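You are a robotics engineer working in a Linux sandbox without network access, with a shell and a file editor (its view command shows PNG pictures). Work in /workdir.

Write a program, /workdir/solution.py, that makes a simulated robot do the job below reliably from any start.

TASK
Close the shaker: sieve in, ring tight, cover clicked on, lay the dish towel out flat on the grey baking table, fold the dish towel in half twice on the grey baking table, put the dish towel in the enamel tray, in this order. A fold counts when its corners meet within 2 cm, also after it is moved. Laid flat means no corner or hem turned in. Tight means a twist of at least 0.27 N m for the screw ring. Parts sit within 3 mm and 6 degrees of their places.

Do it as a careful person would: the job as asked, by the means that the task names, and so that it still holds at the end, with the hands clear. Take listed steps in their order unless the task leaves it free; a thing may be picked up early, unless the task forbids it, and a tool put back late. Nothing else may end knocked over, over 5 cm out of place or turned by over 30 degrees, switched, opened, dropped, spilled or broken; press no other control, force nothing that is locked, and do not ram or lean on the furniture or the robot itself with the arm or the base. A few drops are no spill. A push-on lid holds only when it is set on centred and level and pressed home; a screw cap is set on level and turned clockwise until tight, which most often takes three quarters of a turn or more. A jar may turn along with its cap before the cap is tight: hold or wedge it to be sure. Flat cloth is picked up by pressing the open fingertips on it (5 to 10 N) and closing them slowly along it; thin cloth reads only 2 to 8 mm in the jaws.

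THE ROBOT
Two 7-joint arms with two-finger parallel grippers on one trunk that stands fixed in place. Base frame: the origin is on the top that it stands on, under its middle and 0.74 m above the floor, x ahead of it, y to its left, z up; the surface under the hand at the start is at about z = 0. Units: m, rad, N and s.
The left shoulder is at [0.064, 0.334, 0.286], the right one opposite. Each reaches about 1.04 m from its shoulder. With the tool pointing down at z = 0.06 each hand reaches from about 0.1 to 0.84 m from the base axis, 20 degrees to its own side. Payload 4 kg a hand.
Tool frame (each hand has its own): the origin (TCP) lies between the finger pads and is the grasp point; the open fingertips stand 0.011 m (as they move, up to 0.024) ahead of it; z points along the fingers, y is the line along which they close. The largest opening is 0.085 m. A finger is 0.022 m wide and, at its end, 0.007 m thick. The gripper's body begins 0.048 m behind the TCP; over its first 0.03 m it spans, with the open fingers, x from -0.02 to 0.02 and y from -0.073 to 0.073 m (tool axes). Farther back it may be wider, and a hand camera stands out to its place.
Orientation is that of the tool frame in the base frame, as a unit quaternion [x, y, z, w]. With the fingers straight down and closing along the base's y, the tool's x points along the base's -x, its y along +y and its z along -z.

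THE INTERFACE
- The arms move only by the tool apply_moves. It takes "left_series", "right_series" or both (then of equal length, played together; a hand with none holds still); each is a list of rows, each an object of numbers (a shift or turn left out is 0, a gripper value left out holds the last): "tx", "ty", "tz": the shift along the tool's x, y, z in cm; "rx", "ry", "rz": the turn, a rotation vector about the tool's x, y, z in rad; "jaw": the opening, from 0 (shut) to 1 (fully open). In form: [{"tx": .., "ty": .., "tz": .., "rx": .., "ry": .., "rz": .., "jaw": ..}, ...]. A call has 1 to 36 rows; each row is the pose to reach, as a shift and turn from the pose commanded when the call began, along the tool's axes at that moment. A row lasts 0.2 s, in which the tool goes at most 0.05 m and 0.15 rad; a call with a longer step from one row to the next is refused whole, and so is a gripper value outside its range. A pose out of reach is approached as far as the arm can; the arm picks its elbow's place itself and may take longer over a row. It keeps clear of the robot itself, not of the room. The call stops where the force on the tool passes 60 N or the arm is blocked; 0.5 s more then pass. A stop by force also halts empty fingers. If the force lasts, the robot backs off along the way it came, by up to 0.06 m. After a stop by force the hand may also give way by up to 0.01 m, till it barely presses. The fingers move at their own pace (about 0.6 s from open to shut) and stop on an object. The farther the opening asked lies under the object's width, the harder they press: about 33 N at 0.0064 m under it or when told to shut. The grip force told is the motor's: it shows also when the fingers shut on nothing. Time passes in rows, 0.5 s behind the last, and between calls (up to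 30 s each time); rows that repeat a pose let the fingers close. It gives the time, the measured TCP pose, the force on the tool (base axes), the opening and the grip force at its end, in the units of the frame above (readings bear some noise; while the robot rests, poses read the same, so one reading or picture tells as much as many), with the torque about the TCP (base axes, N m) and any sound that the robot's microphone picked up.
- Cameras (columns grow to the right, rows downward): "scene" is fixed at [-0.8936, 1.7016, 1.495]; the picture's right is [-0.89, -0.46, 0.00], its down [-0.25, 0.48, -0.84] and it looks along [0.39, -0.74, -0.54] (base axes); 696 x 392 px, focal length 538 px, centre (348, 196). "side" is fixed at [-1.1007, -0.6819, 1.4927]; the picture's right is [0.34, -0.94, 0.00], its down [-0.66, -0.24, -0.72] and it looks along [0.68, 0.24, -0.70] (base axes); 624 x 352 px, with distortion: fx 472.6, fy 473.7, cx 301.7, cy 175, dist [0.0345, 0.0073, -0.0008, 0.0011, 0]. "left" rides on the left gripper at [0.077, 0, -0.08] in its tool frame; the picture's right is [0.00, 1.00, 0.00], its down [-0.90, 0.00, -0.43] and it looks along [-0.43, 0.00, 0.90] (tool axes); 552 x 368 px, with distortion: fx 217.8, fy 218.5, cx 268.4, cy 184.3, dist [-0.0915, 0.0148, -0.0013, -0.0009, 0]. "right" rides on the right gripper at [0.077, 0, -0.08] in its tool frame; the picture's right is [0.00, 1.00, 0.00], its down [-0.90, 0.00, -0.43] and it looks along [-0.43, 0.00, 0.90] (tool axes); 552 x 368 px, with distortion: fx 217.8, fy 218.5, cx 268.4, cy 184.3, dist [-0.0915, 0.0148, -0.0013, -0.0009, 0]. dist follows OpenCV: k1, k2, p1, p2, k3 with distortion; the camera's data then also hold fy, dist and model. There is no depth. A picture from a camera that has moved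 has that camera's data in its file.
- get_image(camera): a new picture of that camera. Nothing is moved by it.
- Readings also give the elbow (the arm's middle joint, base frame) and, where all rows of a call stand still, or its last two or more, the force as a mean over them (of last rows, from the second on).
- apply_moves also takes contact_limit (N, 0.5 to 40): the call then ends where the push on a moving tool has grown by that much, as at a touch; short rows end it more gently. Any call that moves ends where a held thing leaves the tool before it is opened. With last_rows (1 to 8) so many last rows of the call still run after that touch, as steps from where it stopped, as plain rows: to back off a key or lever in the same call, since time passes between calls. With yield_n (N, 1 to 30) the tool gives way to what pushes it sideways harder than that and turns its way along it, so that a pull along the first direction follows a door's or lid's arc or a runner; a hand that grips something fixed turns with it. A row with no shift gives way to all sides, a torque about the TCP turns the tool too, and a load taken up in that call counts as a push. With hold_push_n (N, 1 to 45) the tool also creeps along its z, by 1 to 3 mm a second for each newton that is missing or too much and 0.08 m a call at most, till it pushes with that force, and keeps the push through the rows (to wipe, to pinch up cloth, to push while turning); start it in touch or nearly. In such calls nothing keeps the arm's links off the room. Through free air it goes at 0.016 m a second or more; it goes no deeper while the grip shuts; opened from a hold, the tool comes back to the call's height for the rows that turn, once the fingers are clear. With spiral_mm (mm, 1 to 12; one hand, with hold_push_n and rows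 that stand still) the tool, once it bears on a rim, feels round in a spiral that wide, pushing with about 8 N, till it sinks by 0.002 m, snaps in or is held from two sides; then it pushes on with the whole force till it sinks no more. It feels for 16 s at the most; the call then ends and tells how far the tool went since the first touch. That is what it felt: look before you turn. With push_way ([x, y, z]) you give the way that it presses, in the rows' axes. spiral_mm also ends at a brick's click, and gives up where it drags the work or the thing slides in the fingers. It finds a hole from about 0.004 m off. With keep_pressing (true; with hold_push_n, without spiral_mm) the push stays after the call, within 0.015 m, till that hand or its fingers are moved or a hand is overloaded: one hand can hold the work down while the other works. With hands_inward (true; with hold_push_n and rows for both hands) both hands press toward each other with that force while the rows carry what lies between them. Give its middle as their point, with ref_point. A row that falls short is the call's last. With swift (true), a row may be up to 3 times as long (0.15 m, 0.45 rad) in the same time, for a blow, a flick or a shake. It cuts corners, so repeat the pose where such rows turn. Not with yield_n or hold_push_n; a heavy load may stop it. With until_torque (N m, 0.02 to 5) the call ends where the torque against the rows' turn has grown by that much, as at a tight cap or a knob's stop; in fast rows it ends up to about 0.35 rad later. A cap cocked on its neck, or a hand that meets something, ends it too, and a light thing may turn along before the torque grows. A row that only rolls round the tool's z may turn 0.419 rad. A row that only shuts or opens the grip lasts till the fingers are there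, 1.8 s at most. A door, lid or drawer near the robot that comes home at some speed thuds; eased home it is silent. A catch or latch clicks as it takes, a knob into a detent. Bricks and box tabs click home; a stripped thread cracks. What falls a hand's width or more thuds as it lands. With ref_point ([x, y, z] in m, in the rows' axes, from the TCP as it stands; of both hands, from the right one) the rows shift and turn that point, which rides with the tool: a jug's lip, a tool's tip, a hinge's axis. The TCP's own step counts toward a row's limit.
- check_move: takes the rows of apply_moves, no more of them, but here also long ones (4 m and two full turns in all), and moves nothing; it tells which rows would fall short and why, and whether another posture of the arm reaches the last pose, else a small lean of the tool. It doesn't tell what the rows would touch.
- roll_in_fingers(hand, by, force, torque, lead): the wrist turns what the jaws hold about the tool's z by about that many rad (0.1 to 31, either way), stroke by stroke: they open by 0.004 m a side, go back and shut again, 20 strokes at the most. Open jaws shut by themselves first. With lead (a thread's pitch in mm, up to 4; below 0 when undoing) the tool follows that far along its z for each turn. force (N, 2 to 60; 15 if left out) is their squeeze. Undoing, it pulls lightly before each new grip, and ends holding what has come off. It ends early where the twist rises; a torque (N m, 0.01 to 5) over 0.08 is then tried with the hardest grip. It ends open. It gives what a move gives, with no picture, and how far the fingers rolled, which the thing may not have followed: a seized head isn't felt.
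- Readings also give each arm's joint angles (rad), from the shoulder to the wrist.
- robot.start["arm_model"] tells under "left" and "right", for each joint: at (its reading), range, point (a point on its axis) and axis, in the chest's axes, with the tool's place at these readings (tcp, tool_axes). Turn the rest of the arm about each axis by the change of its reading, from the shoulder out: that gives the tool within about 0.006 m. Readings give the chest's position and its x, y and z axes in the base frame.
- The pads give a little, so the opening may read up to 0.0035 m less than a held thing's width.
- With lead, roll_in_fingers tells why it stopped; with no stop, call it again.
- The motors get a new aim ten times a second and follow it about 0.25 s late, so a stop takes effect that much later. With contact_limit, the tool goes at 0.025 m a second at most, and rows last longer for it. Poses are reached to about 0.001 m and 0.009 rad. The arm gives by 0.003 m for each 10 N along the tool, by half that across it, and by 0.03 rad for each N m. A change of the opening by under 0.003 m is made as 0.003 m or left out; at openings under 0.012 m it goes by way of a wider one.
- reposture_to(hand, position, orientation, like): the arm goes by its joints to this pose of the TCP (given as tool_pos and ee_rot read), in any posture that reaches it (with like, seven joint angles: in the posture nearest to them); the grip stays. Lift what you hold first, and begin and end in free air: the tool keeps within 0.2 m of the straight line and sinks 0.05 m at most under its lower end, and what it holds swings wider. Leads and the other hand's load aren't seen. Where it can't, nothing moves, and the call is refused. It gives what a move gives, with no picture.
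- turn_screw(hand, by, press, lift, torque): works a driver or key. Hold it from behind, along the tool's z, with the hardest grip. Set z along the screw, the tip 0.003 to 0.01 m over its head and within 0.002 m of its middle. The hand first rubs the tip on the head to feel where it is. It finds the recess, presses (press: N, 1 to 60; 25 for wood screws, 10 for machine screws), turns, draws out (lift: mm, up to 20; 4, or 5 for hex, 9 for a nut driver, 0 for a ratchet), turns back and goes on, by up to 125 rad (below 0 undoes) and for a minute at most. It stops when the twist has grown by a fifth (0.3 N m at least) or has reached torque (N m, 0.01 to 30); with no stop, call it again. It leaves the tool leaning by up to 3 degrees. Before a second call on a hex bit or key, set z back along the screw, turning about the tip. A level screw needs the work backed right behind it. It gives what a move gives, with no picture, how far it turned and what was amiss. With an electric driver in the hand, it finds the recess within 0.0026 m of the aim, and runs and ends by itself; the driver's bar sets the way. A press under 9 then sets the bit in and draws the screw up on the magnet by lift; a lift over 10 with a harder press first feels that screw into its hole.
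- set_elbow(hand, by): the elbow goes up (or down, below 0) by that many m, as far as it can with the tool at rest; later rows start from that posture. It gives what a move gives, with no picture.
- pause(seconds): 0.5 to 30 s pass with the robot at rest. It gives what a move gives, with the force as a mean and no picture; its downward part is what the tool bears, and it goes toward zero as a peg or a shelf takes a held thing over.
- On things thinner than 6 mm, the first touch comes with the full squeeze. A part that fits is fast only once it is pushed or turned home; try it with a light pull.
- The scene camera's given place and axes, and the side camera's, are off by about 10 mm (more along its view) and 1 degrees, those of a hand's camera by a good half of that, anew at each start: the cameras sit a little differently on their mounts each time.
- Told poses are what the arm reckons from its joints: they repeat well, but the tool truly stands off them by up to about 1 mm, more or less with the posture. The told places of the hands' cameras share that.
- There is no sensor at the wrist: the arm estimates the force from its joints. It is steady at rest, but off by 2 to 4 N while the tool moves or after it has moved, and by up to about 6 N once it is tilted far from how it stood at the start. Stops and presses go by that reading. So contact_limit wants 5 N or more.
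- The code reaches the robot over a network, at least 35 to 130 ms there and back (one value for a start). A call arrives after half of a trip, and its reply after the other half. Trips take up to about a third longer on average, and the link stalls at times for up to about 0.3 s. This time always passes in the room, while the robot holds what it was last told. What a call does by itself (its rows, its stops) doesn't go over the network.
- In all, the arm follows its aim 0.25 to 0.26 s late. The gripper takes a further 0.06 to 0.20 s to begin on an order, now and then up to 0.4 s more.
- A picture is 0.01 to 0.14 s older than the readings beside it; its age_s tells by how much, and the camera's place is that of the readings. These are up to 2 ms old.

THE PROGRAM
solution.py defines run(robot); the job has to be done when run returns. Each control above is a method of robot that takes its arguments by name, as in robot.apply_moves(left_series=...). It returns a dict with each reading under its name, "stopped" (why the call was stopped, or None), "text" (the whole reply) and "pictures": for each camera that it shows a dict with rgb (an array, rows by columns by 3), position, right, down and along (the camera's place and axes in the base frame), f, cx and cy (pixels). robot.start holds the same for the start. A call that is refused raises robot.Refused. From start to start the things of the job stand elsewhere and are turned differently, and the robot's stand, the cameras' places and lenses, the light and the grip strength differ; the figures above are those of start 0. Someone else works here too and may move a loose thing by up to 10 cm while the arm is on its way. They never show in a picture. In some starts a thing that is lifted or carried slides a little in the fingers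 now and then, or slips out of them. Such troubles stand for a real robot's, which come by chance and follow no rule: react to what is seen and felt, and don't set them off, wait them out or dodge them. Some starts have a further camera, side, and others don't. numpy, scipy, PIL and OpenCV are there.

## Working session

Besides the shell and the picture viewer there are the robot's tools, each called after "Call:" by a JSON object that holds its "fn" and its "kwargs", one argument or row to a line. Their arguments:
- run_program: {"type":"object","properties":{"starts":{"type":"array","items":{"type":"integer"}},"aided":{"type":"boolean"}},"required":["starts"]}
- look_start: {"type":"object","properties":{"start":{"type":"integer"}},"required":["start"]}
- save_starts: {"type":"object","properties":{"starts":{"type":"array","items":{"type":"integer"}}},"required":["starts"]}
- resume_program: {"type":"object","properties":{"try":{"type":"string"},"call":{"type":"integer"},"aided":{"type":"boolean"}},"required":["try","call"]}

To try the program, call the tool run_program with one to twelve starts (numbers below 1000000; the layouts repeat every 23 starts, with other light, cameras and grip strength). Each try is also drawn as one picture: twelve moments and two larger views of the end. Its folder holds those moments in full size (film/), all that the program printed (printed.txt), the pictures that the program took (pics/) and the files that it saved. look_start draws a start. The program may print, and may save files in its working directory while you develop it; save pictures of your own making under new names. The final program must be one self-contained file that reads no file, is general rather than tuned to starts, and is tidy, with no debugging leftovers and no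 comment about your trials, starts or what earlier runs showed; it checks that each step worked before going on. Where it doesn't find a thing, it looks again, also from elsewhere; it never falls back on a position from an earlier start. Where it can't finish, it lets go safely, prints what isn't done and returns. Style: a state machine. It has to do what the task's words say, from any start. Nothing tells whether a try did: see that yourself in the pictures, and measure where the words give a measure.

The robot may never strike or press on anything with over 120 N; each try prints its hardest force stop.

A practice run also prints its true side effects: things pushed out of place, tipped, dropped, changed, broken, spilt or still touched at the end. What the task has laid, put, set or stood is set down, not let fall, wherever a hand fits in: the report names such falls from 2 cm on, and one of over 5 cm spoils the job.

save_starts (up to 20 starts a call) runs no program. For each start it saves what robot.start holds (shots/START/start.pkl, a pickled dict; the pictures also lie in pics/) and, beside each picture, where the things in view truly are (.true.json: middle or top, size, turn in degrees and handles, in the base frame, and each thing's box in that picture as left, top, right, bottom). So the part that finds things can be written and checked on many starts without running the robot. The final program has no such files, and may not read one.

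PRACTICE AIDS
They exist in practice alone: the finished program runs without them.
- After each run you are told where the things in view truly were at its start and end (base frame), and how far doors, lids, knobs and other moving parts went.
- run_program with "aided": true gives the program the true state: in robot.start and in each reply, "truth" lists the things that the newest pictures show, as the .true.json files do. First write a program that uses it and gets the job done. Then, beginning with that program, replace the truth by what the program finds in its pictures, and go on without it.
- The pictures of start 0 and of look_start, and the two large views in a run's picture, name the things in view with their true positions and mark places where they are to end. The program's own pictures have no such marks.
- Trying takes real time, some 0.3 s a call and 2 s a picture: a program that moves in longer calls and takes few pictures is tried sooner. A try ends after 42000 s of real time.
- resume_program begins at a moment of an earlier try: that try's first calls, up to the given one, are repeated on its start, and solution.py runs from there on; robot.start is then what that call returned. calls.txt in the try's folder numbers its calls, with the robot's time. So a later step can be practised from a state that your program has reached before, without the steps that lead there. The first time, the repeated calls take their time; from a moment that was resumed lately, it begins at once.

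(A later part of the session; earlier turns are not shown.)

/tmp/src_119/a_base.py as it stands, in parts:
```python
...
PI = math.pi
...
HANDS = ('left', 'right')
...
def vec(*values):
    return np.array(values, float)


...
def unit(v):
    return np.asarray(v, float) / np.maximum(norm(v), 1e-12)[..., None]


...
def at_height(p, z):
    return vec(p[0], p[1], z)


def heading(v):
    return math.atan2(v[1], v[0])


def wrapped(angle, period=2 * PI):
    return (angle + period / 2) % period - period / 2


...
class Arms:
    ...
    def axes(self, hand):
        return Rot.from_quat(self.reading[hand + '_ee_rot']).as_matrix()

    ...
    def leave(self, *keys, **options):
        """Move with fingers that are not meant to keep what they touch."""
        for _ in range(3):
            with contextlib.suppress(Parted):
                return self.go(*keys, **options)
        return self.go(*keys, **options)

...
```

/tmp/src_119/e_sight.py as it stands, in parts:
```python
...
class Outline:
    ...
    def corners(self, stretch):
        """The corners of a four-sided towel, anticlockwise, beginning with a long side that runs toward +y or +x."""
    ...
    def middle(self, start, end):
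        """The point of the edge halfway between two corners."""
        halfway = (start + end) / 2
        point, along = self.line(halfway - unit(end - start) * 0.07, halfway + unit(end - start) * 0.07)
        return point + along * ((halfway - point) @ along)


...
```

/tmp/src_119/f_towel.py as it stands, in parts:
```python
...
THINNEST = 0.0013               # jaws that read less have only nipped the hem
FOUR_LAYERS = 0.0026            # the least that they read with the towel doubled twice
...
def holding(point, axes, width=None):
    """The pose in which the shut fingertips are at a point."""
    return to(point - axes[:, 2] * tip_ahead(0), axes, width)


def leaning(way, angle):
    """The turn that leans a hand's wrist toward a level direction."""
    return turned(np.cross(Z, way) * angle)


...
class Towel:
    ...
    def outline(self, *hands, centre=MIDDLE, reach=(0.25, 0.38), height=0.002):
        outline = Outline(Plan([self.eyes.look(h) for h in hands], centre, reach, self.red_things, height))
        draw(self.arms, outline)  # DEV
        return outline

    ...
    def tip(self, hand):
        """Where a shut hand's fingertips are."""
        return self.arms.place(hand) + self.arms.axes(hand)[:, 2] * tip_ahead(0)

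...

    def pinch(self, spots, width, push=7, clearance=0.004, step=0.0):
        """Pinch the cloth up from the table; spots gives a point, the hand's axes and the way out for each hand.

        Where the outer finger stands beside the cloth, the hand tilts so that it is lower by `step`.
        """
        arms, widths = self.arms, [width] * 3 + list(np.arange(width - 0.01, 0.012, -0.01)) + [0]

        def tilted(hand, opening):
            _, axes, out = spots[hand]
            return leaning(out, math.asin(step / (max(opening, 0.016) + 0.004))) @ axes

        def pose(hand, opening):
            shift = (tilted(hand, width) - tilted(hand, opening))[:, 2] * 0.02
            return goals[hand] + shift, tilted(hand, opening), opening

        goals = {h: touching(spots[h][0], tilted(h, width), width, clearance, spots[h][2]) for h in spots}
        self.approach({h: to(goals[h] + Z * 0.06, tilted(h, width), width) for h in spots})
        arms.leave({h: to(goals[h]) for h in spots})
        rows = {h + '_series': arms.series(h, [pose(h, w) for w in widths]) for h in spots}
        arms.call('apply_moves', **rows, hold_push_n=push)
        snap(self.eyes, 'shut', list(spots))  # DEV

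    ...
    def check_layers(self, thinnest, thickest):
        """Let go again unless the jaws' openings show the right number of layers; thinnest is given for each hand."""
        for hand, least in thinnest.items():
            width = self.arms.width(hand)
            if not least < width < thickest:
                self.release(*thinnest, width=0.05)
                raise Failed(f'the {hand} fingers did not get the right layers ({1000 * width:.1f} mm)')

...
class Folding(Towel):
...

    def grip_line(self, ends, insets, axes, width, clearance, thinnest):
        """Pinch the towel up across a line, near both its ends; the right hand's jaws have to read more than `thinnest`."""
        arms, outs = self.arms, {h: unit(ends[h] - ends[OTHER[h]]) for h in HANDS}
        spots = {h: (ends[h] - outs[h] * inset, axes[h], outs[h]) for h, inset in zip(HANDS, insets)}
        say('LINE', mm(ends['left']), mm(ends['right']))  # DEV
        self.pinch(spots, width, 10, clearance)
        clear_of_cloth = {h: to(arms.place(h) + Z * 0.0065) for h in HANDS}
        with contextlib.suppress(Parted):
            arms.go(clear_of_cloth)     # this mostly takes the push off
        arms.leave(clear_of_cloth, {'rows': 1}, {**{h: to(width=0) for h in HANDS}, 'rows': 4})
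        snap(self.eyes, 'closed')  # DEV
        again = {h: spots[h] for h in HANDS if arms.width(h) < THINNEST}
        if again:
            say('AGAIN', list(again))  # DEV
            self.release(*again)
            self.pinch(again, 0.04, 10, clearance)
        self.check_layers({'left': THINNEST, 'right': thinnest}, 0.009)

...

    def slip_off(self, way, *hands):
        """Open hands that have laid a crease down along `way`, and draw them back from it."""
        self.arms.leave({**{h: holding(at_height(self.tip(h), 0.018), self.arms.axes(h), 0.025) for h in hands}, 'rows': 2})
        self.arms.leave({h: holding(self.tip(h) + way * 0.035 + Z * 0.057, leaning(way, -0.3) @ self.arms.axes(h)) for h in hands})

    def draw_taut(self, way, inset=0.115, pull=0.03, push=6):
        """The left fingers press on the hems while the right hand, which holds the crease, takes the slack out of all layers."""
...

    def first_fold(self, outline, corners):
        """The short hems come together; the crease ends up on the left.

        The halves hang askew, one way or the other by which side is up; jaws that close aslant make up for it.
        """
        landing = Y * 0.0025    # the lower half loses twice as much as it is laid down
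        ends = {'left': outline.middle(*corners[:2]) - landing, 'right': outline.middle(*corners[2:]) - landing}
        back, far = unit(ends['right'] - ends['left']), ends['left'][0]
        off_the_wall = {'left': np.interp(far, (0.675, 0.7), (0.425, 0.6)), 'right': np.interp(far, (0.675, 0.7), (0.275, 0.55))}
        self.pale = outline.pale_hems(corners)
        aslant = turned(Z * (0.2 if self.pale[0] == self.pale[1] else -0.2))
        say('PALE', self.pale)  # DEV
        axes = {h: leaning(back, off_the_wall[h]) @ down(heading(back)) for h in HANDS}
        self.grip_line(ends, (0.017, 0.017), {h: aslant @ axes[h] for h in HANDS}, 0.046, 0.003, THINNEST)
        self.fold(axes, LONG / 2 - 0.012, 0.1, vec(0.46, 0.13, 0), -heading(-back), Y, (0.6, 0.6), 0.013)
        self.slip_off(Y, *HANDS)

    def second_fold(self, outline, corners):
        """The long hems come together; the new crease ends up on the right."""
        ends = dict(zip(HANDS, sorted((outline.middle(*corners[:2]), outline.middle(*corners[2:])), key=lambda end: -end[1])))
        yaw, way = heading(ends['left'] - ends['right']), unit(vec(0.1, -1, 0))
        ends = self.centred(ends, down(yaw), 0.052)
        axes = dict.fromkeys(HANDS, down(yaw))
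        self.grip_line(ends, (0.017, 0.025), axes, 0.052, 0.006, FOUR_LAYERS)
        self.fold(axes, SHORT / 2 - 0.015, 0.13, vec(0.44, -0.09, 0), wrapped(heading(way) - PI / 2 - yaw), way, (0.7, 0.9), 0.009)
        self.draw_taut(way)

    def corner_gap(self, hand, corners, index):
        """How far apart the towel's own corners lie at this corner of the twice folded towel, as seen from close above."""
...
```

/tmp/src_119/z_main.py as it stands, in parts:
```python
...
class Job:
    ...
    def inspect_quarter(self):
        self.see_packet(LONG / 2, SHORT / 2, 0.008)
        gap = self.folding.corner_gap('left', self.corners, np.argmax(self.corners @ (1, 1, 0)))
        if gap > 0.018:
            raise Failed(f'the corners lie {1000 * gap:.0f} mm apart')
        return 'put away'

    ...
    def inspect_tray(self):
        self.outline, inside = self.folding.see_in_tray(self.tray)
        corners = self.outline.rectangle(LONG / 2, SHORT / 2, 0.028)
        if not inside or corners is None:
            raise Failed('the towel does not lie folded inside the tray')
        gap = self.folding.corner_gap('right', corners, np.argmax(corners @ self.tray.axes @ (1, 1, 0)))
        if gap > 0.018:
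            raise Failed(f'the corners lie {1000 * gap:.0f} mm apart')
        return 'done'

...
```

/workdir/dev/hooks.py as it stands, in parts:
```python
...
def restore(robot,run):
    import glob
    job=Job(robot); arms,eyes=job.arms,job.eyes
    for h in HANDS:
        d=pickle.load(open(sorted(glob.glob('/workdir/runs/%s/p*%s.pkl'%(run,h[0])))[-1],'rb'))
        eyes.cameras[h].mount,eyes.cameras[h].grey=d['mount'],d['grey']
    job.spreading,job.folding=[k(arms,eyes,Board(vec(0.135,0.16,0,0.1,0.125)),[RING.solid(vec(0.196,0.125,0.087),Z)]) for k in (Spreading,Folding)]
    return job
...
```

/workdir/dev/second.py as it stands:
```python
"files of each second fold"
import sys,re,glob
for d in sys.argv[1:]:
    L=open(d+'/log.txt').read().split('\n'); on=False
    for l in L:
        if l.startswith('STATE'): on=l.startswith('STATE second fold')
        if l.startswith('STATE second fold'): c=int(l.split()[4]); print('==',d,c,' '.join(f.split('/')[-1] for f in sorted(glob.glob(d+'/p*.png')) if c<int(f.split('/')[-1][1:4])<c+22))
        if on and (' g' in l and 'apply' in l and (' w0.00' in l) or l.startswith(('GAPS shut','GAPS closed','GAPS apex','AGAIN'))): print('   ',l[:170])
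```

View /tmp/m.png

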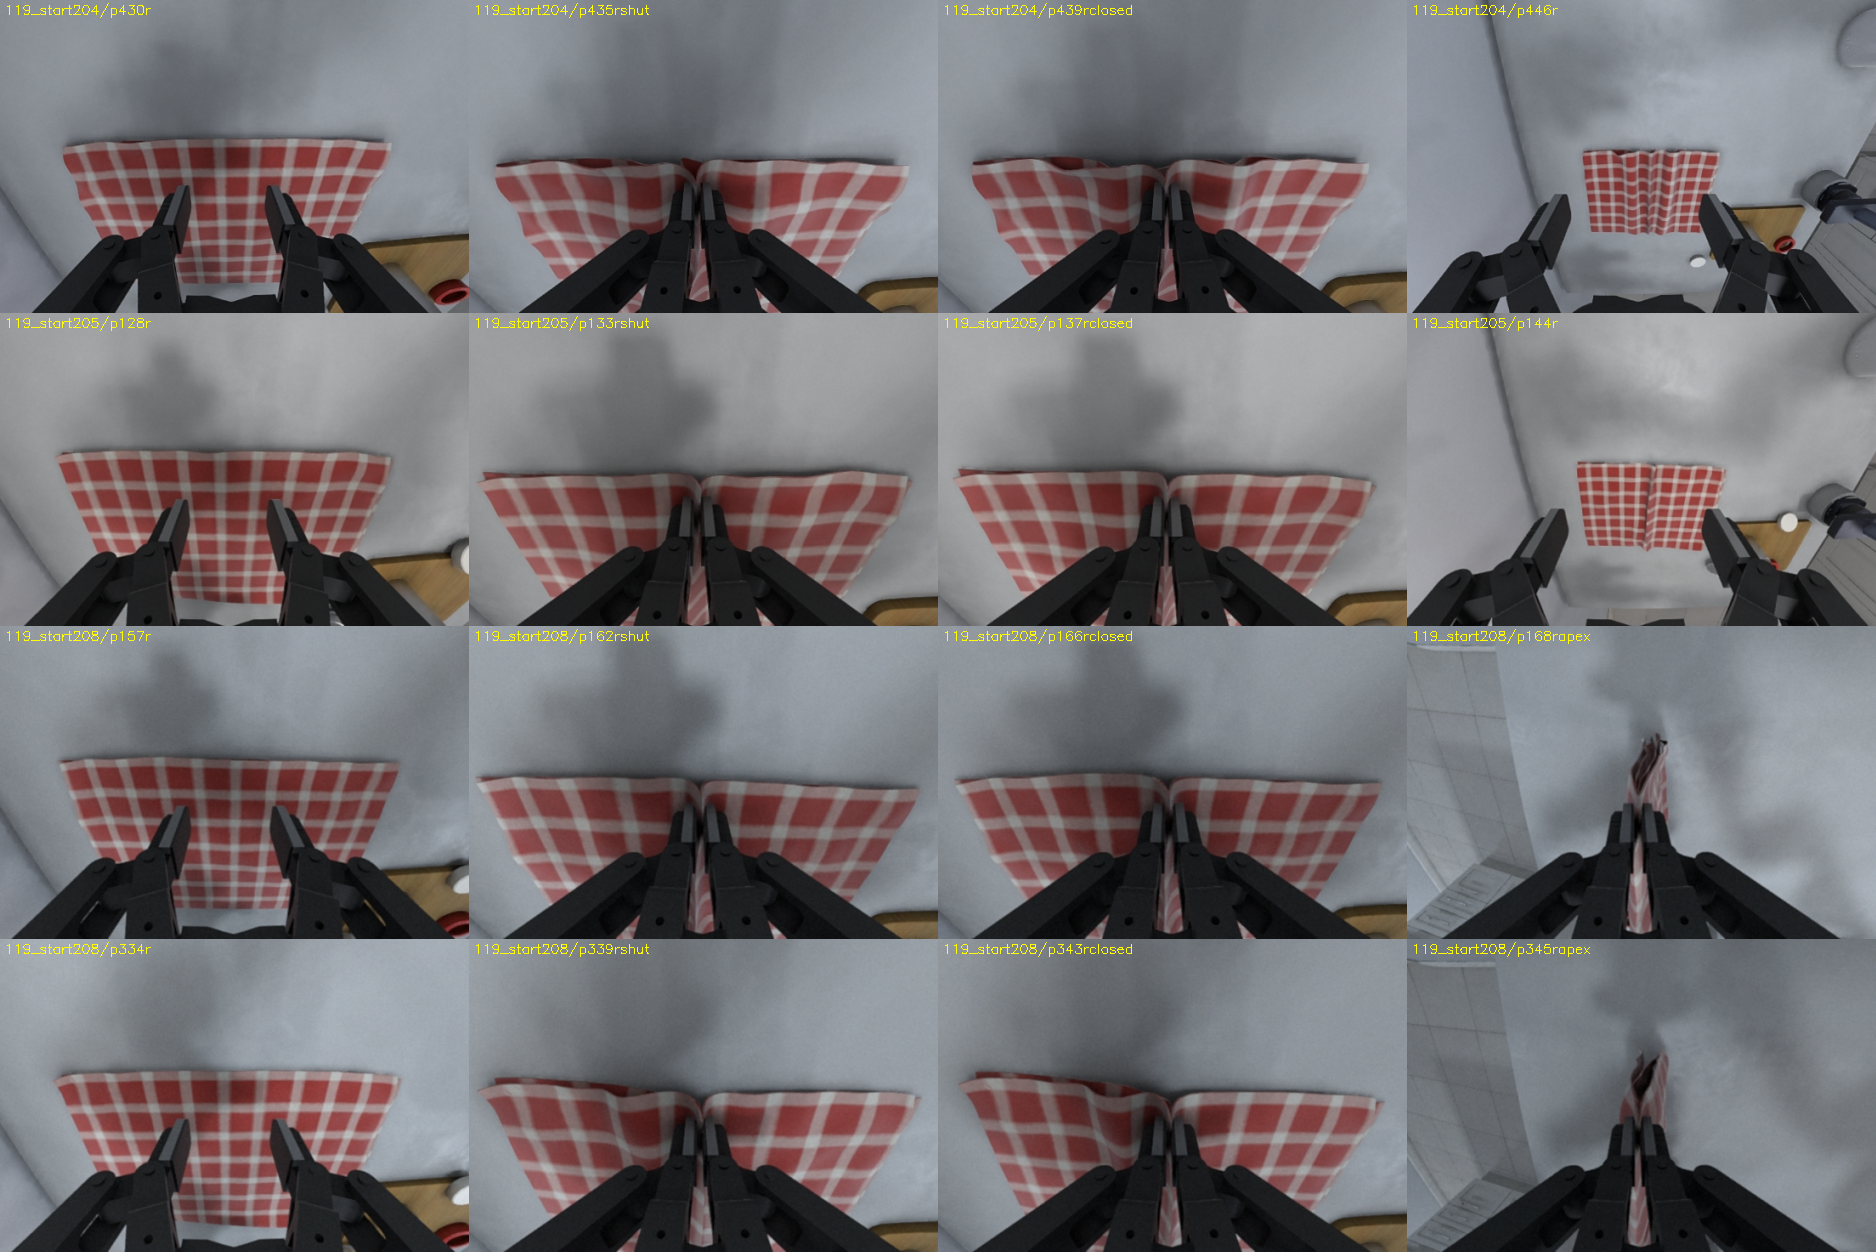

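```bash
cd /workdir; ls runs | sed 's/_start.*//' | uniq -c | awk '{printf "%s:%s ", $2,$1}'; echo; ls -d /tmp/src_* ; grep -n "def put_away" -A 8 dev/*.py /tmp/src_*/f_towel.py | grep -E '"""|def put' | cut -c1-220
```

```text
003:1 004:1 005:4 006:2 007:2 008:1 009:1 010:1 011:1 012:1 013:1 014:1 015:1 016:1 017:1 018:1 019:1 020:1 021:1 022:1 023:1 024:1 025:1 026:1 027:1 028:8 029:2 030:1 031:1 032:1 033:2 034:2 035:2 036:1 037:1 038:1 039:1 040:1 041:1 042:1 043:1 044:1 045:1 046:1 047:2 048:2 049:2 050:1 051:1 052:1 053:1 054:1 055:1 056:1 057:2 058:1 059:1 060:1 061:1 062:1 063:1 064:1 065:1 066:1 067:3 068:3 069:1 070:1 071:1 072:1 073:1 074:1 075:1 076:1 077:1 078:1 079:1 080:1 081:1 082:1 083:1 084:1 085:1 086:1 087:1 088:1 089:1 090:1 091:1 092:1 093:1 094:1 095:1 096:1 097:1 098:1 099:1 100:6 101:12 102:1 103:1 104:1 105:1 106:1 107:1 108:1 109:1 110:1 111:12 112:12 113:12 114:1 115:1 116:1 117:1 118:12 119:12 
/tmp/src_067
/tmp/src_068
/tmp/src_075
/tmp/src_078
/tmp/src_086
/tmp/src_093
/tmp/src_095
/tmp/src_100
/tmp/src_101
/tmp/src_111
/tmp/src_112
/tmp/src_113
/tmp/src_114
/tmp/src_118
/tmp/src_119
/tmp/src_067/f_towel.py:398:    def put_away(self, corners, tray):
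/tmp/src_067/f_towel.py-399-        """Grip all layers at the corner where the creases meet, and tow the towel over the table into the tray."""
/tmp/src_068/f_towel.py:398:    def put_away(self, corners, tray):
/tmp/src_068/f_towel.py-399-        """Grip all layers at the corner where the creases meet, and tow the towel over the table into the tray."""
/tmp/src_075/f_towel.py:437:    def put_away(self, corners, tray):
/tmp/src_075/f_towel.py-438-        """Grip all layers at the corner where the creases meet, and tow the towel over the table into the tray."""
/tmp/src_078/f_towel.py:457:    def put_away(self, corners, tray):
/tmp/src_078/f_towel.py-458-        """Grip all layers at the corner where the creases meet, and tow the towel over the table into the tray."""
/tmp/src_086/f_towel.py:468:    def put_away(self, corners, tray):
/tmp/src_086/f_towel.py-469-        """Grip all layers at the corner where the creases meet, and tow the towel over the table into the tray."""
/tmp/src_093/f_towel.py:467:    def put_away(self, corners, tray):
/tmp/src_093/f_towel.py-468-        """Grip all layers at the corner where the creases meet, and tow the towel over the table into the tray."""
/tmp/src_095/f_towel.py:467:    def put_away(self, corners, tray):
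/tmp/src_095/f_towel.py-468-        """Grip all layers at the corner where the creases meet, and tow the towel over the table into the tray."""
/tmp/src_100/f_towel.py:468:    def put_away(self, corners, tray):
/tmp/src_100/f_towel.py-469-        """Grip all layers at the corner where the creases meet, and tow the towel over the table into the tray."""
/tmp/src_101/f_towel.py:472:    def put_away(self, corners, tray):
/tmp/src_101/f_towel.py-473-        """Grip all layers at the corner where the creases meet, and tow the towel over the table into the tray."""
/tmp/src_111/f_towel.py:505:    def put_away(self, corners, tray):
/tmp/src_111/f_towel.py-506-        """Grip all layers at the corner where the creases meet, and tow the towel over the table into the tray."""
/tmp/src_112/f_towel.py:513:    def put_away(self, corners, tray):
/tmp/src_112/f_towel.py-514-        """Grip all layers at the corner where the creases meet, and tow the towel over the table into the tray."""
/tmp/src_113/f_towel.py:513:    def put_away(self, corners, tray):
/tmp/src_113/f_towel.py-514-        """Grip all layers at the corner where the creases meet, and tow the towel over the table into the tray."""
/tmp/src_114/f_towel.py:543:    def put_away(self, corners, tray):
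/tmp/src_114/f_towel.py-544-        """Grip all layers at the corner where the creases meet, and tow the towel over the table into the tray."""
/tmp/src_118/f_towel.py:544:    def put_away(self, corners, tray):
/tmp/src_118/f_towel.py-545-        """Grip all layers at the corner where the creases meet, and tow the towel over the table into the tray."""
/tmp/src_119/f_towel.py:546:    def put_away(self, corners, tray):
/tmp/src_119/f_towel.py-547-        """Grip all layers at the corner where the creases meet, and tow the towel over the table into the tray."""
```

```bash
cd /workdir; for r in runs/*; do if grep -q "GAPS towed" $r/log.txt 2>/dev/null; then echo "$r $(grep -E 'GAPS (landed|towed)' $r/log.txt | tail -2 | cut -d' ' -f2-14 | tr '\n' '|')"; fi; done | cut -c1-200 | tail -50
```

```text
runs/060_start6 landed (553 91 2) (547 100 1) (547 105 5) (545 98 25)|towed (251 -594 9) (238 -588 5) (226 -582 11) (227 -587 26)|
runs/064_start6 landed (550 92 2) (546 99 2) (546 106 4) (543 98 27)|towed (244 -580 7) (241 -573 7) (225 -566 10) (225 -576 25)|
runs/081_start4 landed (556 86 18) (547 81 4) (552 119 8) (561 101 1)|towed (252 -531 13) (252 -551 8) (279 -519 5) (278 -542 5)|
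runs/093_start4 towed (276 -523 11) (280 -513 6) (283 -516 5) (281 -532 5)|
runs/100_start100 landed (559 63 4) (536 62 1) (544 78 6) (535 64 22)|towed (223 -558 14) (205 -547 5) (199 -548 11) (193 -565 27)|
runs/100_start107 landed (546 74 24) (530 66 3) (544 82 1) (543 54 3)|towed (287 -581 30) (275 -581 9) (295 -568 6) (281 -592 7)|
runs/100_start109 landed (550 75 7) (539 61 5) (550 80 4) (553 65 1)|towed (237 -556 16) (236 -559 9) (242 -537 9) (253 -555 5)|
runs/100_start120 landed (550 72 8) (522 67 4) (541 87 3) (555 65 1)|towed (291 -664 19) (277 -655 8) (301 -646 13) (296 -671 22)|
runs/101_start201 landed (560 72 23) (554 74 20) (562 77 1) (563 67 1)|towed (196 -524 37) (194 -523 35) (197 -517 27) (203 -514 14)|
runs/101_start202 landed (569 57 1) (546 84 1) (546 91 8) (554 73 16)|towed (228 -464 5) (198 -441 6) (195 -439 21) (206 -457 22)|
runs/101_start206 landed (551 72 14) (541 77 6) (547 79 5) (558 60 5)|towed (262 -559 19) (258 -550 13) (263 -548 9) (277 -567 12)|
runs/101_start208 landed (551 77 14) (547 84 6) (547 84 4) (555 67 4)|towed (253 -462 18) (259 -448 15) (261 -448 10) (270 -465 11)|
runs/101_start210 landed (556 78 1) (540 84 3) (549 88 19) (543 73 25)|towed (211 -490 5) (200 -484 11) (202 -483 23) (202 -496 22)|
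runs/111_start202 landed (551 55 19) (538 75 6) (555 54 7) (562 50 7)|towed (218 -463 24) (212 -443 9) (241 -465 13) (249 -470 16)|
runs/111_start205 landed (545 66 1) (538 74 1) (535 77 9) (537 74 17)|towed (214 -512 5) (196 -513 5) (192 -514 12) (197 -519 20)|
runs/111_start206 landed (536 75 8) (526 86 10) (524 83 1) (505 33 1)|towed (295 -612 15) (296 -597 21) (294 -596 7) (301 -609 6)|
runs/111_start209 landed (548 58 16) (537 76 1) (555 61 2) (560 44 8)|towed (285 -514 18) (297 -495 5) (315 -520 5) (317 -540 12)|
runs/111_start210 landed (533 75 10) (529 84 12) (520 79 3) (530 75 2)|towed (257 -537 19) (255 -528 22) (255 -530 9) (267 -536 9)|
runs/113_start200 landed (545 71 18) (529 81 12) (540 86 5) (545 72 1)|towed (221 -553 22) (210 -543 17) (222 -536 11) (234 -543 7)|
runs/113_start201 landed (551 62 1) (544 65 5) (548 74 8) (552 73 9)|towed (238 -546 5) (229 -548 10) (227 -541 12) (232 -545 13)|
runs/113_start202 landed (553 68 2) (540 76 1) (543 78 5) (546 75 10)|towed (236 -471 7) (224 -465 5) (223 -465 11) (226 -469 15)|
runs/113_start205 landed (549 64 1) (543 82 3) (548 84 8) (543 77 9)|towed (211 -508 5) (195 -499 7) (195 -497 17) (191 -513 15)|
runs/113_start206 landed (539 74 12) (542 72 12) (527 73 2) (528 65 1)|towed (281 -616 13) (290 -615 18) (293 -613 7) (295 -622 7)|
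runs/113_start209 landed (521 75 1) (513 44 1) (542 74 7) (539 79 3)|towed (303 -575 6) (301 -590 5) (302 -583 14) (314 -580 10)|
runs/114_start205 landed (548 67 1) (538 72 5) (548 76 7) (548 71 7)|towed (212 -512 7) (198 -514 9) (203 -508 11) (205 -512 12)|
runs/117_start205 landed (548 66 1) (538 71 5) (551 75 5) (550 71 6)|towed (235 -513 7) (224 -515 9) (229 -510 10) (230 -515 12)|
runs/119_start200 landed (548 63 1) (539 75 1) (543 76 2) (547 71 12)|towed (234 -544 5) (213 -540 5) (212 -541 7) (215 -545 15)|
runs/119_start201 landed (543 72 12) (541 76 3) (553 72 4) (544 31 1)|towed (183 -529 36) (183 -520 41) (200 -516 36) (214 -514 5)|
runs/119_start205 landed (546 77 9) (545 72 13) (549 64 2) (546 76 6)|towed (213 -518 15) (217 -523 17) (224 -520 7) (214 -517 12)|
runs/119_start207 landed (548 58 2) (526 57 1) (550 71 7) (547 68 11)|towed (285 -514 5) (271 -499 5) (268 -503 12) (268 -506 13)|
runs/119_start208 landed (283 -99 2) (276 -96 1) (622 -100 1) (625 -98 10)|landed (552 62 1) (529 90 4) (553 59 3) (550 66 14)|
```

```bash
cd /workdir; diff /tmp/src_111/f_towel.py /tmp/src_113/f_towel.py | grep -A12 -B3 -E "until|second" | head -120; python3 dev/stack.py runs/111_start2* 2>&1 | grep -vE "quarter|STAGGER|half  "; python3 dev/second.py runs/113_start2* | grep -E "==|closed|apex|w0.0.*r \[" | cut -c1-150
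```

```text
---
>         self.check_layers(dict.fromkeys(HANDS, THINNEST), 0.005)
398c400,403
<         """Pinch the towel up across a line, near both its ends; the jaws are pressed down `until` that opening."""
---
>         """Pinch the towel up across a line, near both its ends; the jaws are pressed down `until` that opening.
> 
>         The right hand's jaws have to read more than `thinnest`.
>         """
403,406c408,411
<         clear_of_cloth = {h: to(arms.place(h) + Z * 0.008) for h in HANDS}
<         for _ in range(2):              # the first move mostly takes the push off
<             arms.leave(clear_of_cloth)
<         arms.leave({**{h: to(width=0) for h in HANDS}, 'rows': 4})
---
>         clear_of_cloth = {h: to(arms.place(h) + Z * 0.0065) for h in HANDS}
>         with contextlib.suppress(Parted):
>             arms.go(clear_of_cloth)     # this mostly takes the push off
--
---
>         aslant = turned(Z * -0.2 * outline.face(corners))
465,466c470,474
<     def second_fold(self, outline, corners):
<         """The long hems come together; the new crease ends up on the right."""
---
>     def second_fold(self, outline, corners, firmly):
>         """The long hems come together; the new crease ends up on the right.
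> 
>         The layers nest best if the jaws shut the last bit in the air; pressed down to the end, they grip more surely.
>         """
471c479
<         self.grip_line(ends, (0.017, V.inset), axes, 0.052, 0.006, FOUR_LAYERS, until=0.022)
---
>         self.grip_line(ends, (0.017, 0.025), axes, 0.052, 0.006, FOUR_LAYERS, until=0 if firmly else 0.013)
511c519
<         self.check_layers(('right',), FOUR_LAYERS, 0.018)
---
>         self.check_layers({'right': FOUR_LAYERS + 0.0005}, 0.018)
111_start200 order 3210 flat z [3 2 4 3] half: lower short y -1 -2 lower-upper x 0 -2 [2.3, -3.3, -1.0, -4.4]
       FAILED second fold the fingers did not get the right layers
       FAILED inspect half the corners do not meet
111_start201 order 0123 flat z [1 1 8 1] half: lower short y 4 3 lower-upper x 12 11 [2.5, 6.6, 4.3, 11.7]
   landed   x [   0 -162 -181  -17] y [-131    0 -167 -130] z [2 1 1 4] gap 208 (2D 208)
111_start202 order 3210 flat z [6 2 5 1] half: lower short y 0 4 lower-upper x 2 4 [2.0, -4.3, -2.0, -2.5]
   landed   x [ -1   0 -40  -7] y [-40 -21   0 -42] z [7 3 7 1] gap 56 (2D 56)
111_start202 order 0123 flat z [11  5 12  1] half: lower short y 2 11 lower-upper x 5 -5 [7.3, 9.2, 1.3, 4.8]
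   landed   x [-10 -21  -7   0] y [-21   0 -23 -27] z [19  6  7  7] gap 35 (2D 35)
   tray     x [-29 -32  -7   0] y [-21   0 -27 -33] z [24  9 13 16] gap 46 (2D 46)
111_start204 order 3210 flat z [12  1  3  1] half: lower short y -1 19 lower-upper x -4 14 [-1.5, -5.7, -1.0, -5.0]
       FAILED second fold the fingers did not get the right layers
       FAILED inspect half the corners do not meet
111_start205 order 3210 flat z [ 7  1  1 10] half: lower short y 2 5 lower-upper x -2 -3 [-1.5, -7.5, -2.0, -4.0]
   landed   x [-7 -9 -6  0] y [ -3   0  -3 -12] z [17  9  1  1] gap 20 (2D 15)
   tray     x [-18 -19 -16   0] y [ -6   0  -1 -12] z [20 12  5  5] gap 24 (2D 22)
111_start206 order 0123 flat z [1 1 3 5] half: lower short y 2 6 lower-upper x 2 5 [2.8, 5.4, 1.8, 5.2]
   landed   x [  0  -9 -11 -35] y [-12   0  -3 -51] z [ 8 10  1  1] gap 58 (2D 57)
   tray     x [-5 -5 -7  0] y [-15   0   0 -12] z [15 21  7  6] gap 20 (2D 15)
111_start207 order 0123 flat z [5 8 9 1] half: lower short y 18 4 lower-upper x -9 6 [2.3, 6.0, 3.3, 6.7]
   landed   x [  0 -23 -21  -6] y [-27   0  -1 -29] z [13  2  1  5] gap 38 (2D 36)
111_start208 order 0123 flat z [3 5 1 1] half: lower short y 1 4 lower-upper x 4 5 [1.5, 5.1, 3.8, 8.6]
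       FAILED second fold the fingers did not get the right layers
       FAILED inspect half the corners do not meet
111_start209 order 0123 flat z [10  3  2  1] half: lower short y -1 5 lower-upper x 2 -4 [3.5, 8.6, 1.8, 4.0]
       FAILED second fold the fingers did not get the right layers
       FAILED inspect half the corners do not meet
111_start209 order 0123 flat z [10  1  1  1] half: lower short y 0 2 lower-upper x 5 5 [2.5, 7.4, 2.8, 3.6]
   landed   x [-11 -20  -3   0] y [-19   0 -17 -34] z [16  1  2  8] gap 40 (2D 39)
   tray     x [-38 -32  -7   0] y [-22   0 -19 -38] z [18  5  5 12] gap 50 (2D 50)
111_start210 order 0123 flat z [1 1 6 1] half: lower short y 1 5 lower-upper x -2 4 [4.3, 7.2, 1.3, 4.7]
   landed   x [  0  -3 -13  -3] y [-9  0 -4 -9] z [10 12  3  2] gap 15 (2D 14)
   tray     x [-10 -12 -12   0] y [-9  0 -2 -8] z [18 21  9  9] gap 19 (2D 14)
111_start211 order 0123 flat z [5 1 2 4] half: lower short y 6 2 lower-upper x -1 2 [3.8, 7.7, 0.3, 4.9]
   landed   x [ -2 -25   0 -13] y [-28   0 -25 -55] z [13  7  2  1] gap 57 (2D 57)
== runs/113_start200 248 p251l.png p252r.png p256lshut.png p257rshut.png p260lclosed.png p261rclosed.png p263rapex.png p265rlanded.png p269r.png
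    259 apply t=366.8(72) l [0.4551, 0.1202, 0.0329] F[-0.1, 0.1, 0.1] w0.0029 g3 r [0.4512, -0.0752, 0.0335] F[0.1, -0.1, -0.5] w0.0031 g6
    GAPS closed (601 -103 11) (600 -99 8) (298 -93 1) (300 -96 1) 01:5 32:3 03:301 12:302 02:303 13:300 0.45
    262 apply t=371.9(51) l [0.3152, 0.1754, 0.2046] F[-0.8, -0.4, 0.1] w0.0029 g4 r [0.509, 0.1994, 0.205] F[-0.1, -1.9, -0.8] w0.0031 g5
    GAPS apex (531 237 41) (518 219 24) (529 218 23) (529 214 29) 01:27 32:7 03:26 12:11 02:26 13:13 0.07
    264 apply t=375.2(36) l [0.3448, -0.1178, 0.0286] F[-2.1, 1.3, 5.0] w0.0024 g40 r [0.5398, -0.0958, 0.0247] F[0.5, 2.4, 1.8] w0.0036 g6
== runs/113_start201 288 p291l.png p292r.png p296lshut.png p297rshut.png p300lclosed.png p301rclosed.png p303rapex.png p305rlanded.png p309r.png
    295 apply t=493.1(91) l [0.457, 0.1219, 0.0261] F[0.3, -0.7, 9.0] w0.0048 g4 r [0.4544, -0.0759, 0.0266] F[-1.0, 2.4, 10.5] w0.0048 g5
    298 apply t=494.6(15) l [0.4547, 0.1227, 0.0274] F[-0.1, -1.4, 0.1] w0.0022 g41 r [0.4532, -0.0775, 0.0292] F[-0.4, 2.9, 0.2] w0.0030 g41
    299 apply t=496.7(24) l [0.4569, 0.1225, 0.0323] F[-0.8, -1.2, -0.3] w0.0022 g41 r [0.4546, -0.0765, 0.0323] F[-0.9, 1.8, 0.0] w0.0030 g41
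    GAPS closed (304 -94 6) (302 -93 1) (606 -94 4) (608 -98 6) 01:5 32:4 03:304 12:304 02:302 13:306 0.45
    302 apply t=502.2(55) l [0.3134, 0.1803, 0.2051] F[1.0, -0.2, -0.2] w0.0022 g41 r [0.5108, 0.1971, 0.2049] F[0.2, 1.0, 1.4] w0.0022 g42
    GAPS apex (533 182 32) (524 205 36) (531 205 27) (529 231 31) 01:25 32:26 03:49 12:11 02:23 13:26 0.07
    304 apply t=505.5(41) l [0.3435, -0.1136, 0.0284] F[2.1, -0.6, 1.0] w0.0022 g41 r [0.5423, -0.1009, 0.0251] F[0.4, 3.9, 1.8] w0.0030 g41
== runs/113_start202 214 p217l.png p218r.png p222lshut.png p223rshut.png p226lclosed.png p227rclosed.png p229rapex.png p231rlanded.png p235r.png
    225 apply t=364.5(73) l [0.4526, 0.1247, 0.0324] F[-2.1, 0.0, -1.4] w0.0032 g13 r [0.4487, -0.0759, 0.0331] F[0.6, 0.0, -3.0] w0.0040 g35
    GAPS closed (293 -99 7) (297 -92 5) (601 -95 2) (602 -97 9) 01:8 32:7 03:309 12:304 02:308 13:305 0.45
    228 apply t=369.9(58) l [0.3122, 0.179, 0.2049] F[-1.0, -3.4, -2.6] w0.0032 g13 r [0.5111, 0.197, 0.2052] F[1.0, -0.4, -0.6] w0.0040 g34
    GAPS apex (541 184 27) (526 193 29) (528 199 27) (527 232 33) 01:17 32:33 03:50 12:6 02:19 13:39 0.08
    230 apply t=373.5(32) l [0.3422, -0.1159, 0.0283] F[-1.1, 0.8, -1.3] w0.0032 g13 r [0.5424, -0.0982, 0.0255] F[0.3, 1.6, -0.7] w0.0040 g34
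== runs/113_start204 139 p142l.png p143r.png p147lshut.png p148rshut.png p151lclosed.png p152rclosed.png p158l.png p159map.png p159r.png
    146 apply t=260.8(95) l [0.4536, 0.1214, 0.0259] F[1.5, 0.4, 9.0] w0.0038 g4 r [0.4486, -0.0763, 0.0267] F[-2.0, 3.3, 11.4] w0.0048 g5
    149 apply t=262.2(14) l [0.4529, 0.1234, 0.0277] F[2.3, 1.3, 0.0] w0.0026 g33 r [0.4482, -0.0773, 0.0277] F[1.7, 1.4, -0.2] w0.0026 g32
    150 apply t=264.2(24) l [0.454, 0.1215, 0.0325] F[0.7, 0.7, -1.2] w0.0026 g33 r [0.4488, -0.0764, 0.0331] F[1.9, 1.3, 0.5] w0.0026 g33
    GAPS closed (600 -95 7) (617 -93 1) (304 -96 1) (301 -96 3) 01:18 32:3 03:299 12:313 02:296 13:316 0.45
== runs/113_start205 188 p191l.png p192r.png p196lshut.png p197rshut.png p201lclosed.png p202rclosed.png p204rapex.png p206rlanded.png
    200 apply t=320.6(16) l [0.4567, 0.1239, 0.033] F[0.3, -1.9, 0.8] w0.0026 g39 r [0.4539, -0.0767, 0.0334] F[-0.2, 0.3, -1.1] w0.0036 g38
    GAPS closed (306 -95 12) (305 -92 11) (607 -100 4) (604 -101 4) 01:3 32:3 03:298 12:302 02:301 13:299 0.45
    203 apply t=325.8(48) l [0.3124, 0.1797, 0.2046] F[1.3, 1.5, -0.2] w0.0026 g38 r [0.5128, 0.1978, 0.2039] F[-0.6, -0.5, -0.5] w0.0036 g38
    GAPS apex (529 205 28) (527 205 21) (534 220 18) (527 223 25) 01:7 32:10 03:18 12:16 02:18 13:18 0.07
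    205 apply t=329.1(32) l [0.3406, -0.1152, 0.0292] F[1.4, 0.0, 4.4] w0.0026 g38 r [0.5418, -0.0994, 0.0247] F[-2.1, 2.2, 1.9] w0.0036 g38
== runs/113_start206 236 p239l.png p240r.png p244lshut.png p245rshut.png p248lclosed.png p249rclosed.png p251rapex.png p253rlanded.png p257r.png
    243 apply t=377.7(76) l [0.4538, 0.1209, 0.0264] F[-0.7, 1.1, 9.8] w0.0075 g17 r [0.4503, -0.0752, 0.0269] F[1.0, 0.8, 9.0] w0.0035 g41
    246 apply t=378.5(9) l [0.4527, 0.1212, 0.0278] F[-0.8, -0.4, -0.1] w0.0055 g10 r [0.4481, -0.0761, 0.0276] F[0.3, 1.8, 1.2] w0.0035 g41
    247 apply t=380.5(20) l [0.4538, 0.1214, 0.0324] F[-1.1, -1.2, -0.8] w0.0035 g41 r [0.4504, -0.0756, 0.0336] F[-1.3, 2.3, -0.9] w0.0035 g42
    GAPS closed (597 -102 9) (599 -101 9) (297 -85 1) (297 -80 3) 01:2 32:5 03:300 12:302 02:300 13:302 0.45
    250 apply t=385.7(54) l [0.314, 0.1791, 0.2052] F[-0.7, 0.4, -0.6] w0.0035 g42 r [0.5098, 0.1967, 0.2068] F[-1.0, 0.5, -0.5] w0.0035 g41
    GAPS apex (531 211 32) (532 205 31) (519 199 26) (517 182 32) 01:6 32:18 03:32 12:15 02:17 13:27 0.06
    252 apply t=388.9(37) l [0.3446, -0.1163, 0.0285] F[0.8, 0.2, 0.3] w0.0035 g42 r [0.54, -0.0996, 0.0247] F[0.6, 0.9, 0.1] w0.0032 g41
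== runs/113_start207 181 p184l.png p185r.png p189lshut.png p190rshut.png p194lclosed.png p195rclosed.png p197rapex.png p199rlanded.png
    193 apply t=296.4(20) l [0.4538, 0.1188, 0.0327] F[1.1, -0.3, -1.0] w0.0020 g42 r [0.4502, -0.076, 0.0332] F[-0.8, -2.1, -1.6] w0.0040 g42
    GAPS closed (600 -99 16) (590 -84 1) (299 -88 1) (299 -95 1) 01:23 32:7 03:301 12:291 02:301 13:291 0.45
    196 apply t=301.8(65) l [0.315, 0.1794, 0.2053] F[1.7, 0.3, 0.0] w0.0020 g43 r [0.5082, 0.1979, 0.206] F[-1.1, -3.2, 0.9] w0.0040 g42
    GAPS apex (527 228 35) (517 195 32) (525 191 21) (532 193 27) 01:34 32:9 03:36 12:14 02:39 13:15 0.08
    198 apply t=305.1(40) l [0.3446, -0.1156, 0.0278] F[0.6, 0.9, 2.2] w0.0020 g43 r [0.5375, -0.1003, 0.0239] F[-0.3, 0.1, -0.9] w0.0040 g42
== runs/113_start209 145 p148l.png p149r.png p153lshut.png p154rshut.png p157lclosed.png p158rclosed.png p160rapex.png p162rlanded.png p166r.png
    152 apply t=252.7(36) l [0.4544, 0.1236, 0.0265] F[-0.8, 2.1, 10.5] w0.0036 g43 r [0.4549, -0.0749, 0.0268] F[-0.1, -0.8, 9.3] w0.0080 g38
    155 apply t=253.7(8) l [0.4529, 0.1246, 0.0275] F[0.4, 1.2, 1.3] w0.0036 g42 r [0.4531, -0.0757, 0.0282] F[-0.1, -0.3, 2.1] w0.0080 g38
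    156 apply t=255.7(22) l [0.4536, 0.1237, 0.0334] F[-1.0, 1.0, 0.1] w0.0036 g43 r [0.4548, -0.0756, 0.0325] F[-0.8, -0.1, 1.0] w0.0080 g37
    GAPS closed (297 -99 8) (287 -89 8) (586 -109 1) (595 -107 7) 01:14 32:11 03:298 12:299 02:289 13:308 0.46
    159 apply t=261.0(46) l [0.313, 0.1757, 0.2046] F[-0.6, 1.4, 0.9] w0.0036 g42 r [0.51, 0.2019, 0.2056] F[-0.3, -0.3, 0.8] w0.0028 g15
    GAPS apex (540 189 30) (511 178 3) (536 208 33) (528 237 32) 01:41 32:30 03:49 12:49 02:19 13:67 0.07
    161 apply t=264.3(36) l [0.3425, -0.1179, 0.0277] F[-0.9, 3.9, 3.9] w0.0032 g42 r [0.5407, -0.0973, 0.0243] F[-0.1, 0.5, 1.8] w0.0028 g16
== runs/113_start209 314 p317l.png p318r.png p322lshut.png p323rshut.png p326lclosed.png p327rclosed.png p329rapex.png p331rlanded.png p335r.png
    321 apply t=510.6(86) l [0.4558, 0.1189, 0.0266] F[0.8, 2.2, 10.2] w0.0044 g11 r [0.4508, -0.0772, 0.0266] F[-1.5, -0.3, 10.7] w0.0056 g26
    324 apply t=511.6(12) l [0.4534, 0.1191, 0.028] F[-0.3, 1.0, 1.2] w0.0044 g11 r [0.4499, -0.0783, 0.0288] F[-0.3, 0.2, 0.2] w0.0056 g26
    325 apply t=513.6(30) l [0.4559, 0.1194, 0.0335] F[-0.2, 0.5, 0.3] w0.0044 g11 r [0.4507, -0.0778, 0.033] F[-0.5, 0.0, 0.4] w0.0056 g25
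    GAPS closed (298 -79 1) (300 -81 9) (603 -100 5) (605 -98 3) 01:8 32:3 03:307 12:303 02:305 13:305 0.45
    328 apply t=519.0(67) l [0.3134, 0.1768, 0.205] F[1.2, 1.8, 0.6] w0.0044 g10 r [0.5098, 0.1984, 0.2038] F[-1.4, -1.9, 0.0] w0.0052 g25
    GAPS apex (511 205 23) (507 172 34) (527 223 30) (527 215 24) 01:35 32:10 03:18 12:54 02:25 13:48 0.07
    330 apply t=522.3(40) l [0.3437, -0.115, 0.0277] F[0.8, 5.3, 2.4] w0.0040 g10 r [0.5405, -0.099, 0.0246] F[-1.0, -0.1, 2.9] w0.0044 g43
```

```bash
cd /workdir; python3 - <<'E'
import re
p='src/f_towel.py'; s=open(p).read()
def rep(a,b):
    global s
    assert s.count(a)==1,(a,s.count(a)); s=s.replace(a,b)
rep("def pinch(self, spots, width, push=7, clearance=0.004, step=0.0):","def pinch(self, spots, width, push=7, clearance=0.004, step=0.0, until=0.0):")
rep("""        Where the outer finger stands beside the cloth, the hand tilts so that it is lower by `step`.
""","""        Where the outer finger stands beside the cloth, the hand tilts so that it is lower by `step`.
        The jaws close from `width` `until` that opening.
""")
rep("list(np.arange(width - 0.01, 0.012, -0.01)) + [0]","list(np.arange(width - 0.01, max(until + 0.004, 0.012), -0.01)) + [until]")
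rep('''    def grip_line(self, ends, insets, axes, width, clearance, thinnest):
        """Pinch the towel up across a line, near both its ends; the right hand's jaws have to read more than `thinnest`."""''',
'''    def grip_line(self, ends, insets, axes, width, clearance, until):
        """Pinch the towel up across a line, near both its ends; from the opening `until` on, the jaws shut in the air."""''')
rep("        self.pinch(spots, width, 10, clearance)\n","        self.pinch(spots, width, 10, clearance, until=until)\n")
rep("self.check_layers({'left': THINNEST, 'right': thinnest}, 0.009)","self.check_layers(dict.fromkeys(HANDS, THINNEST), 0.009)")
a=s.index("    def slip_off"); b=s.index("    def first_fold")
s=s[:a].rstrip()+'''
        arms.leave({**{h: holding(at_height(self.tip(h), 0.018), arms.axes(h), 0.025) for h in HANDS}, 'rows': 2})
        arms.leave({h: holding(self.tip(h) + way * 0.035 + Z * 0.057, leaning(way, -0.3) @ arms.axes(h)) for h in HANDS})

'''+s[b:]
rep("        self.slip_off(Y, *HANDS)\n","")
rep("        self.draw_taut(way)\n","")
rep("""        landing = Y * 0.0025    # the lower half loses twice as much as it is laid down
        ends = {'left': outline.middle(*corners[:2]) - landing, 'right': outline.middle(*corners[2:]) - landing}""",
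"""        ends = {'left': outline.middle(*corners[:2]), 'right': outline.middle(*corners[2:])}""")
rep("0.046, 0.003, THINNEST)","0.046, 0.003, 0)")
rep('''"""The long hems come together; the new crease ends up on the right."""''','''"""The long hems come together; the four corners end up on the right, toward the robot."""''')
rep("""        yaw, way = heading(ends['left'] - ends['right']), unit(vec(0.1, -1, 0))""","""        yaw, way = heading(ends['right'] - ends['left']), unit(vec(0.1, 1, 0))""")
rep("0.052, 0.006, FOUR_LAYERS)","0.052, 0.006, 0.013)")
rep("vec(0.44, -0.09, 0), wrapped(heading(way) - PI / 2 - yaw), way, (0.7, 0.9), 0.009)","vec(0.44, 0.09, 0), wrapped(heading(way) + PI / 2 - yaw), way, (0.9, 0.7), 0.009)")
rep('"""Grip all layers at the corner where the creases meet, and tow the towel over the table into the tray."""','"""Grip the four corners, so that they cannot part, and tow the towel over the table into the tray."""')
open(p,'w').write(s)
p='src/z_main.py'; s=open(p).read()
rep("corner_gap('left', self.corners, np.argmax(self.corners @ (1, 1, 0)))","corner_gap('left', self.corners, np.argmin(self.corners @ (1, 1, 0)))")
rep("np.argmax(corners @ self.tray.axes @ (1, 1, 0))","np.argmin(corners @ self.tray.axes @ (1, 1, 0))")
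open(p,'w').write(s)
E
cat dev/dry2.py; grep -n "PALE\|FACE" runs/113_start205/log.txt runs/117_start205/log.txt; head -5 runs/117_start205/log.txt; cat > dev/t.py <<'E'
def run(robot):
    job=restore(robot,'113_start205'); job.folding.pale=np.array([True,True]); job.stop=('take out','inspect','untangle'); job.run('inspect half')
E
grep -n "pale" runs/117_start205/*.py 2>/dev/null | head
```

```text
import sys,glob,pickle,numpy as np,os,random
exec(open('/workdir/dev/dry.py').read().split("job=Job(Fake())")[0])
def view(f):
    p=pickle.load(open(f,'rb')); cam=Camera(); cam.mount,cam.grey=p['mount'],p['grey']; h=p['cam']; LL=p['last']
    return View(p,cam,(np.array(LL[h+'_tool_pos']),Rot.from_quat(LL[h+'_ee_rot']).as_matrix(),LL[h+'_gripper_width']))
def outline(d,n):
    return Outline(Plan([view('/workdir/runs/%s/p%03d%s.pkl'%(d,k,h)) for k,h in((n-1,'l'),(n,'r'))],Towel.MIDDLE,(0.25,0.38),[RING.solid(vec(0.196,0.125,0.087),Z)]))
def new():
    job=Job(Fake()); job.spreading,job.folding=[k(job.arms,job.eyes,Board(vec(0.135,0.16,0,0.1,0.125)),[]) for k in (Spreading,Folding)]; return job
random.choice=lambda l:l[-1]
for d,n in (('118_start400',254),('118_start405',292),('118_start408',290),('118_start411',320)):
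    job=new(); o=outline(d,n); job.spreading.survey=lambda:o; print(job.inspect(),job.first_fold(),job.folding.pale)
for n in (434,452,470,488,506):
    job=new(); o=outline('118_start409',n); job.spreading.survey=lambda:o; x=0.64 if n in(434,470,506) else 0.34
    job.spreading.last_held=[vec(x,.23,.013),vec(x,-.23,.013)]; print(job.inspect(),[t.place[:2] for t in job.hem],job.spread(),job.spreading.last_held)
runs/113_start205/log.txt:221:FACE 1.0
STATE inspect half call 0 t 301.2
1 apply t=304.9(3) l [0.4902, 0.1797, 0.2806] F[-0.6, 0.3, 1.1] w0.0851 g0 r [0.4899, -0.1796, 0.2811] F[-0.4, 1.1, 0.0] w0.0851 g0
2 pic p002l
3 pic p003r
GAPS survey (285 -96 16) (286 -86 16) (623 -100 3) (621 -102 3) 01:10 32:2 03:336 12:337 02:338 13:335 0.52
1135:        """Across a strip of the towel that begins at a place: the offsets of its middle and of the nearest pale stripe."""
1147:        """The cells that the towel covers: its checks, with the pale stripes between them closed."""
1249:    def pale_hems(self, corners):
1250:        """Whether the flat towel ends in a pale stripe along its first and along its last side; opposite hems differ."""
1291:def top_corner(view, corner, ways, pale):
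1297:        for way, other, stripe in zip(ways, ways[::-1], np.where(pale, 0.003, (0.024, 0.03))):
1749:    pale = None                 # whether the hems that end up on top show a pale stripe
1832:        self.pale = outline.pale_hems(corners)
1833:        aslant = turned(Z * (0.2 if self.pale[0] == self.pale[1] else -0.2))
1834:        say('PALE', self.pale)  # DEV
```

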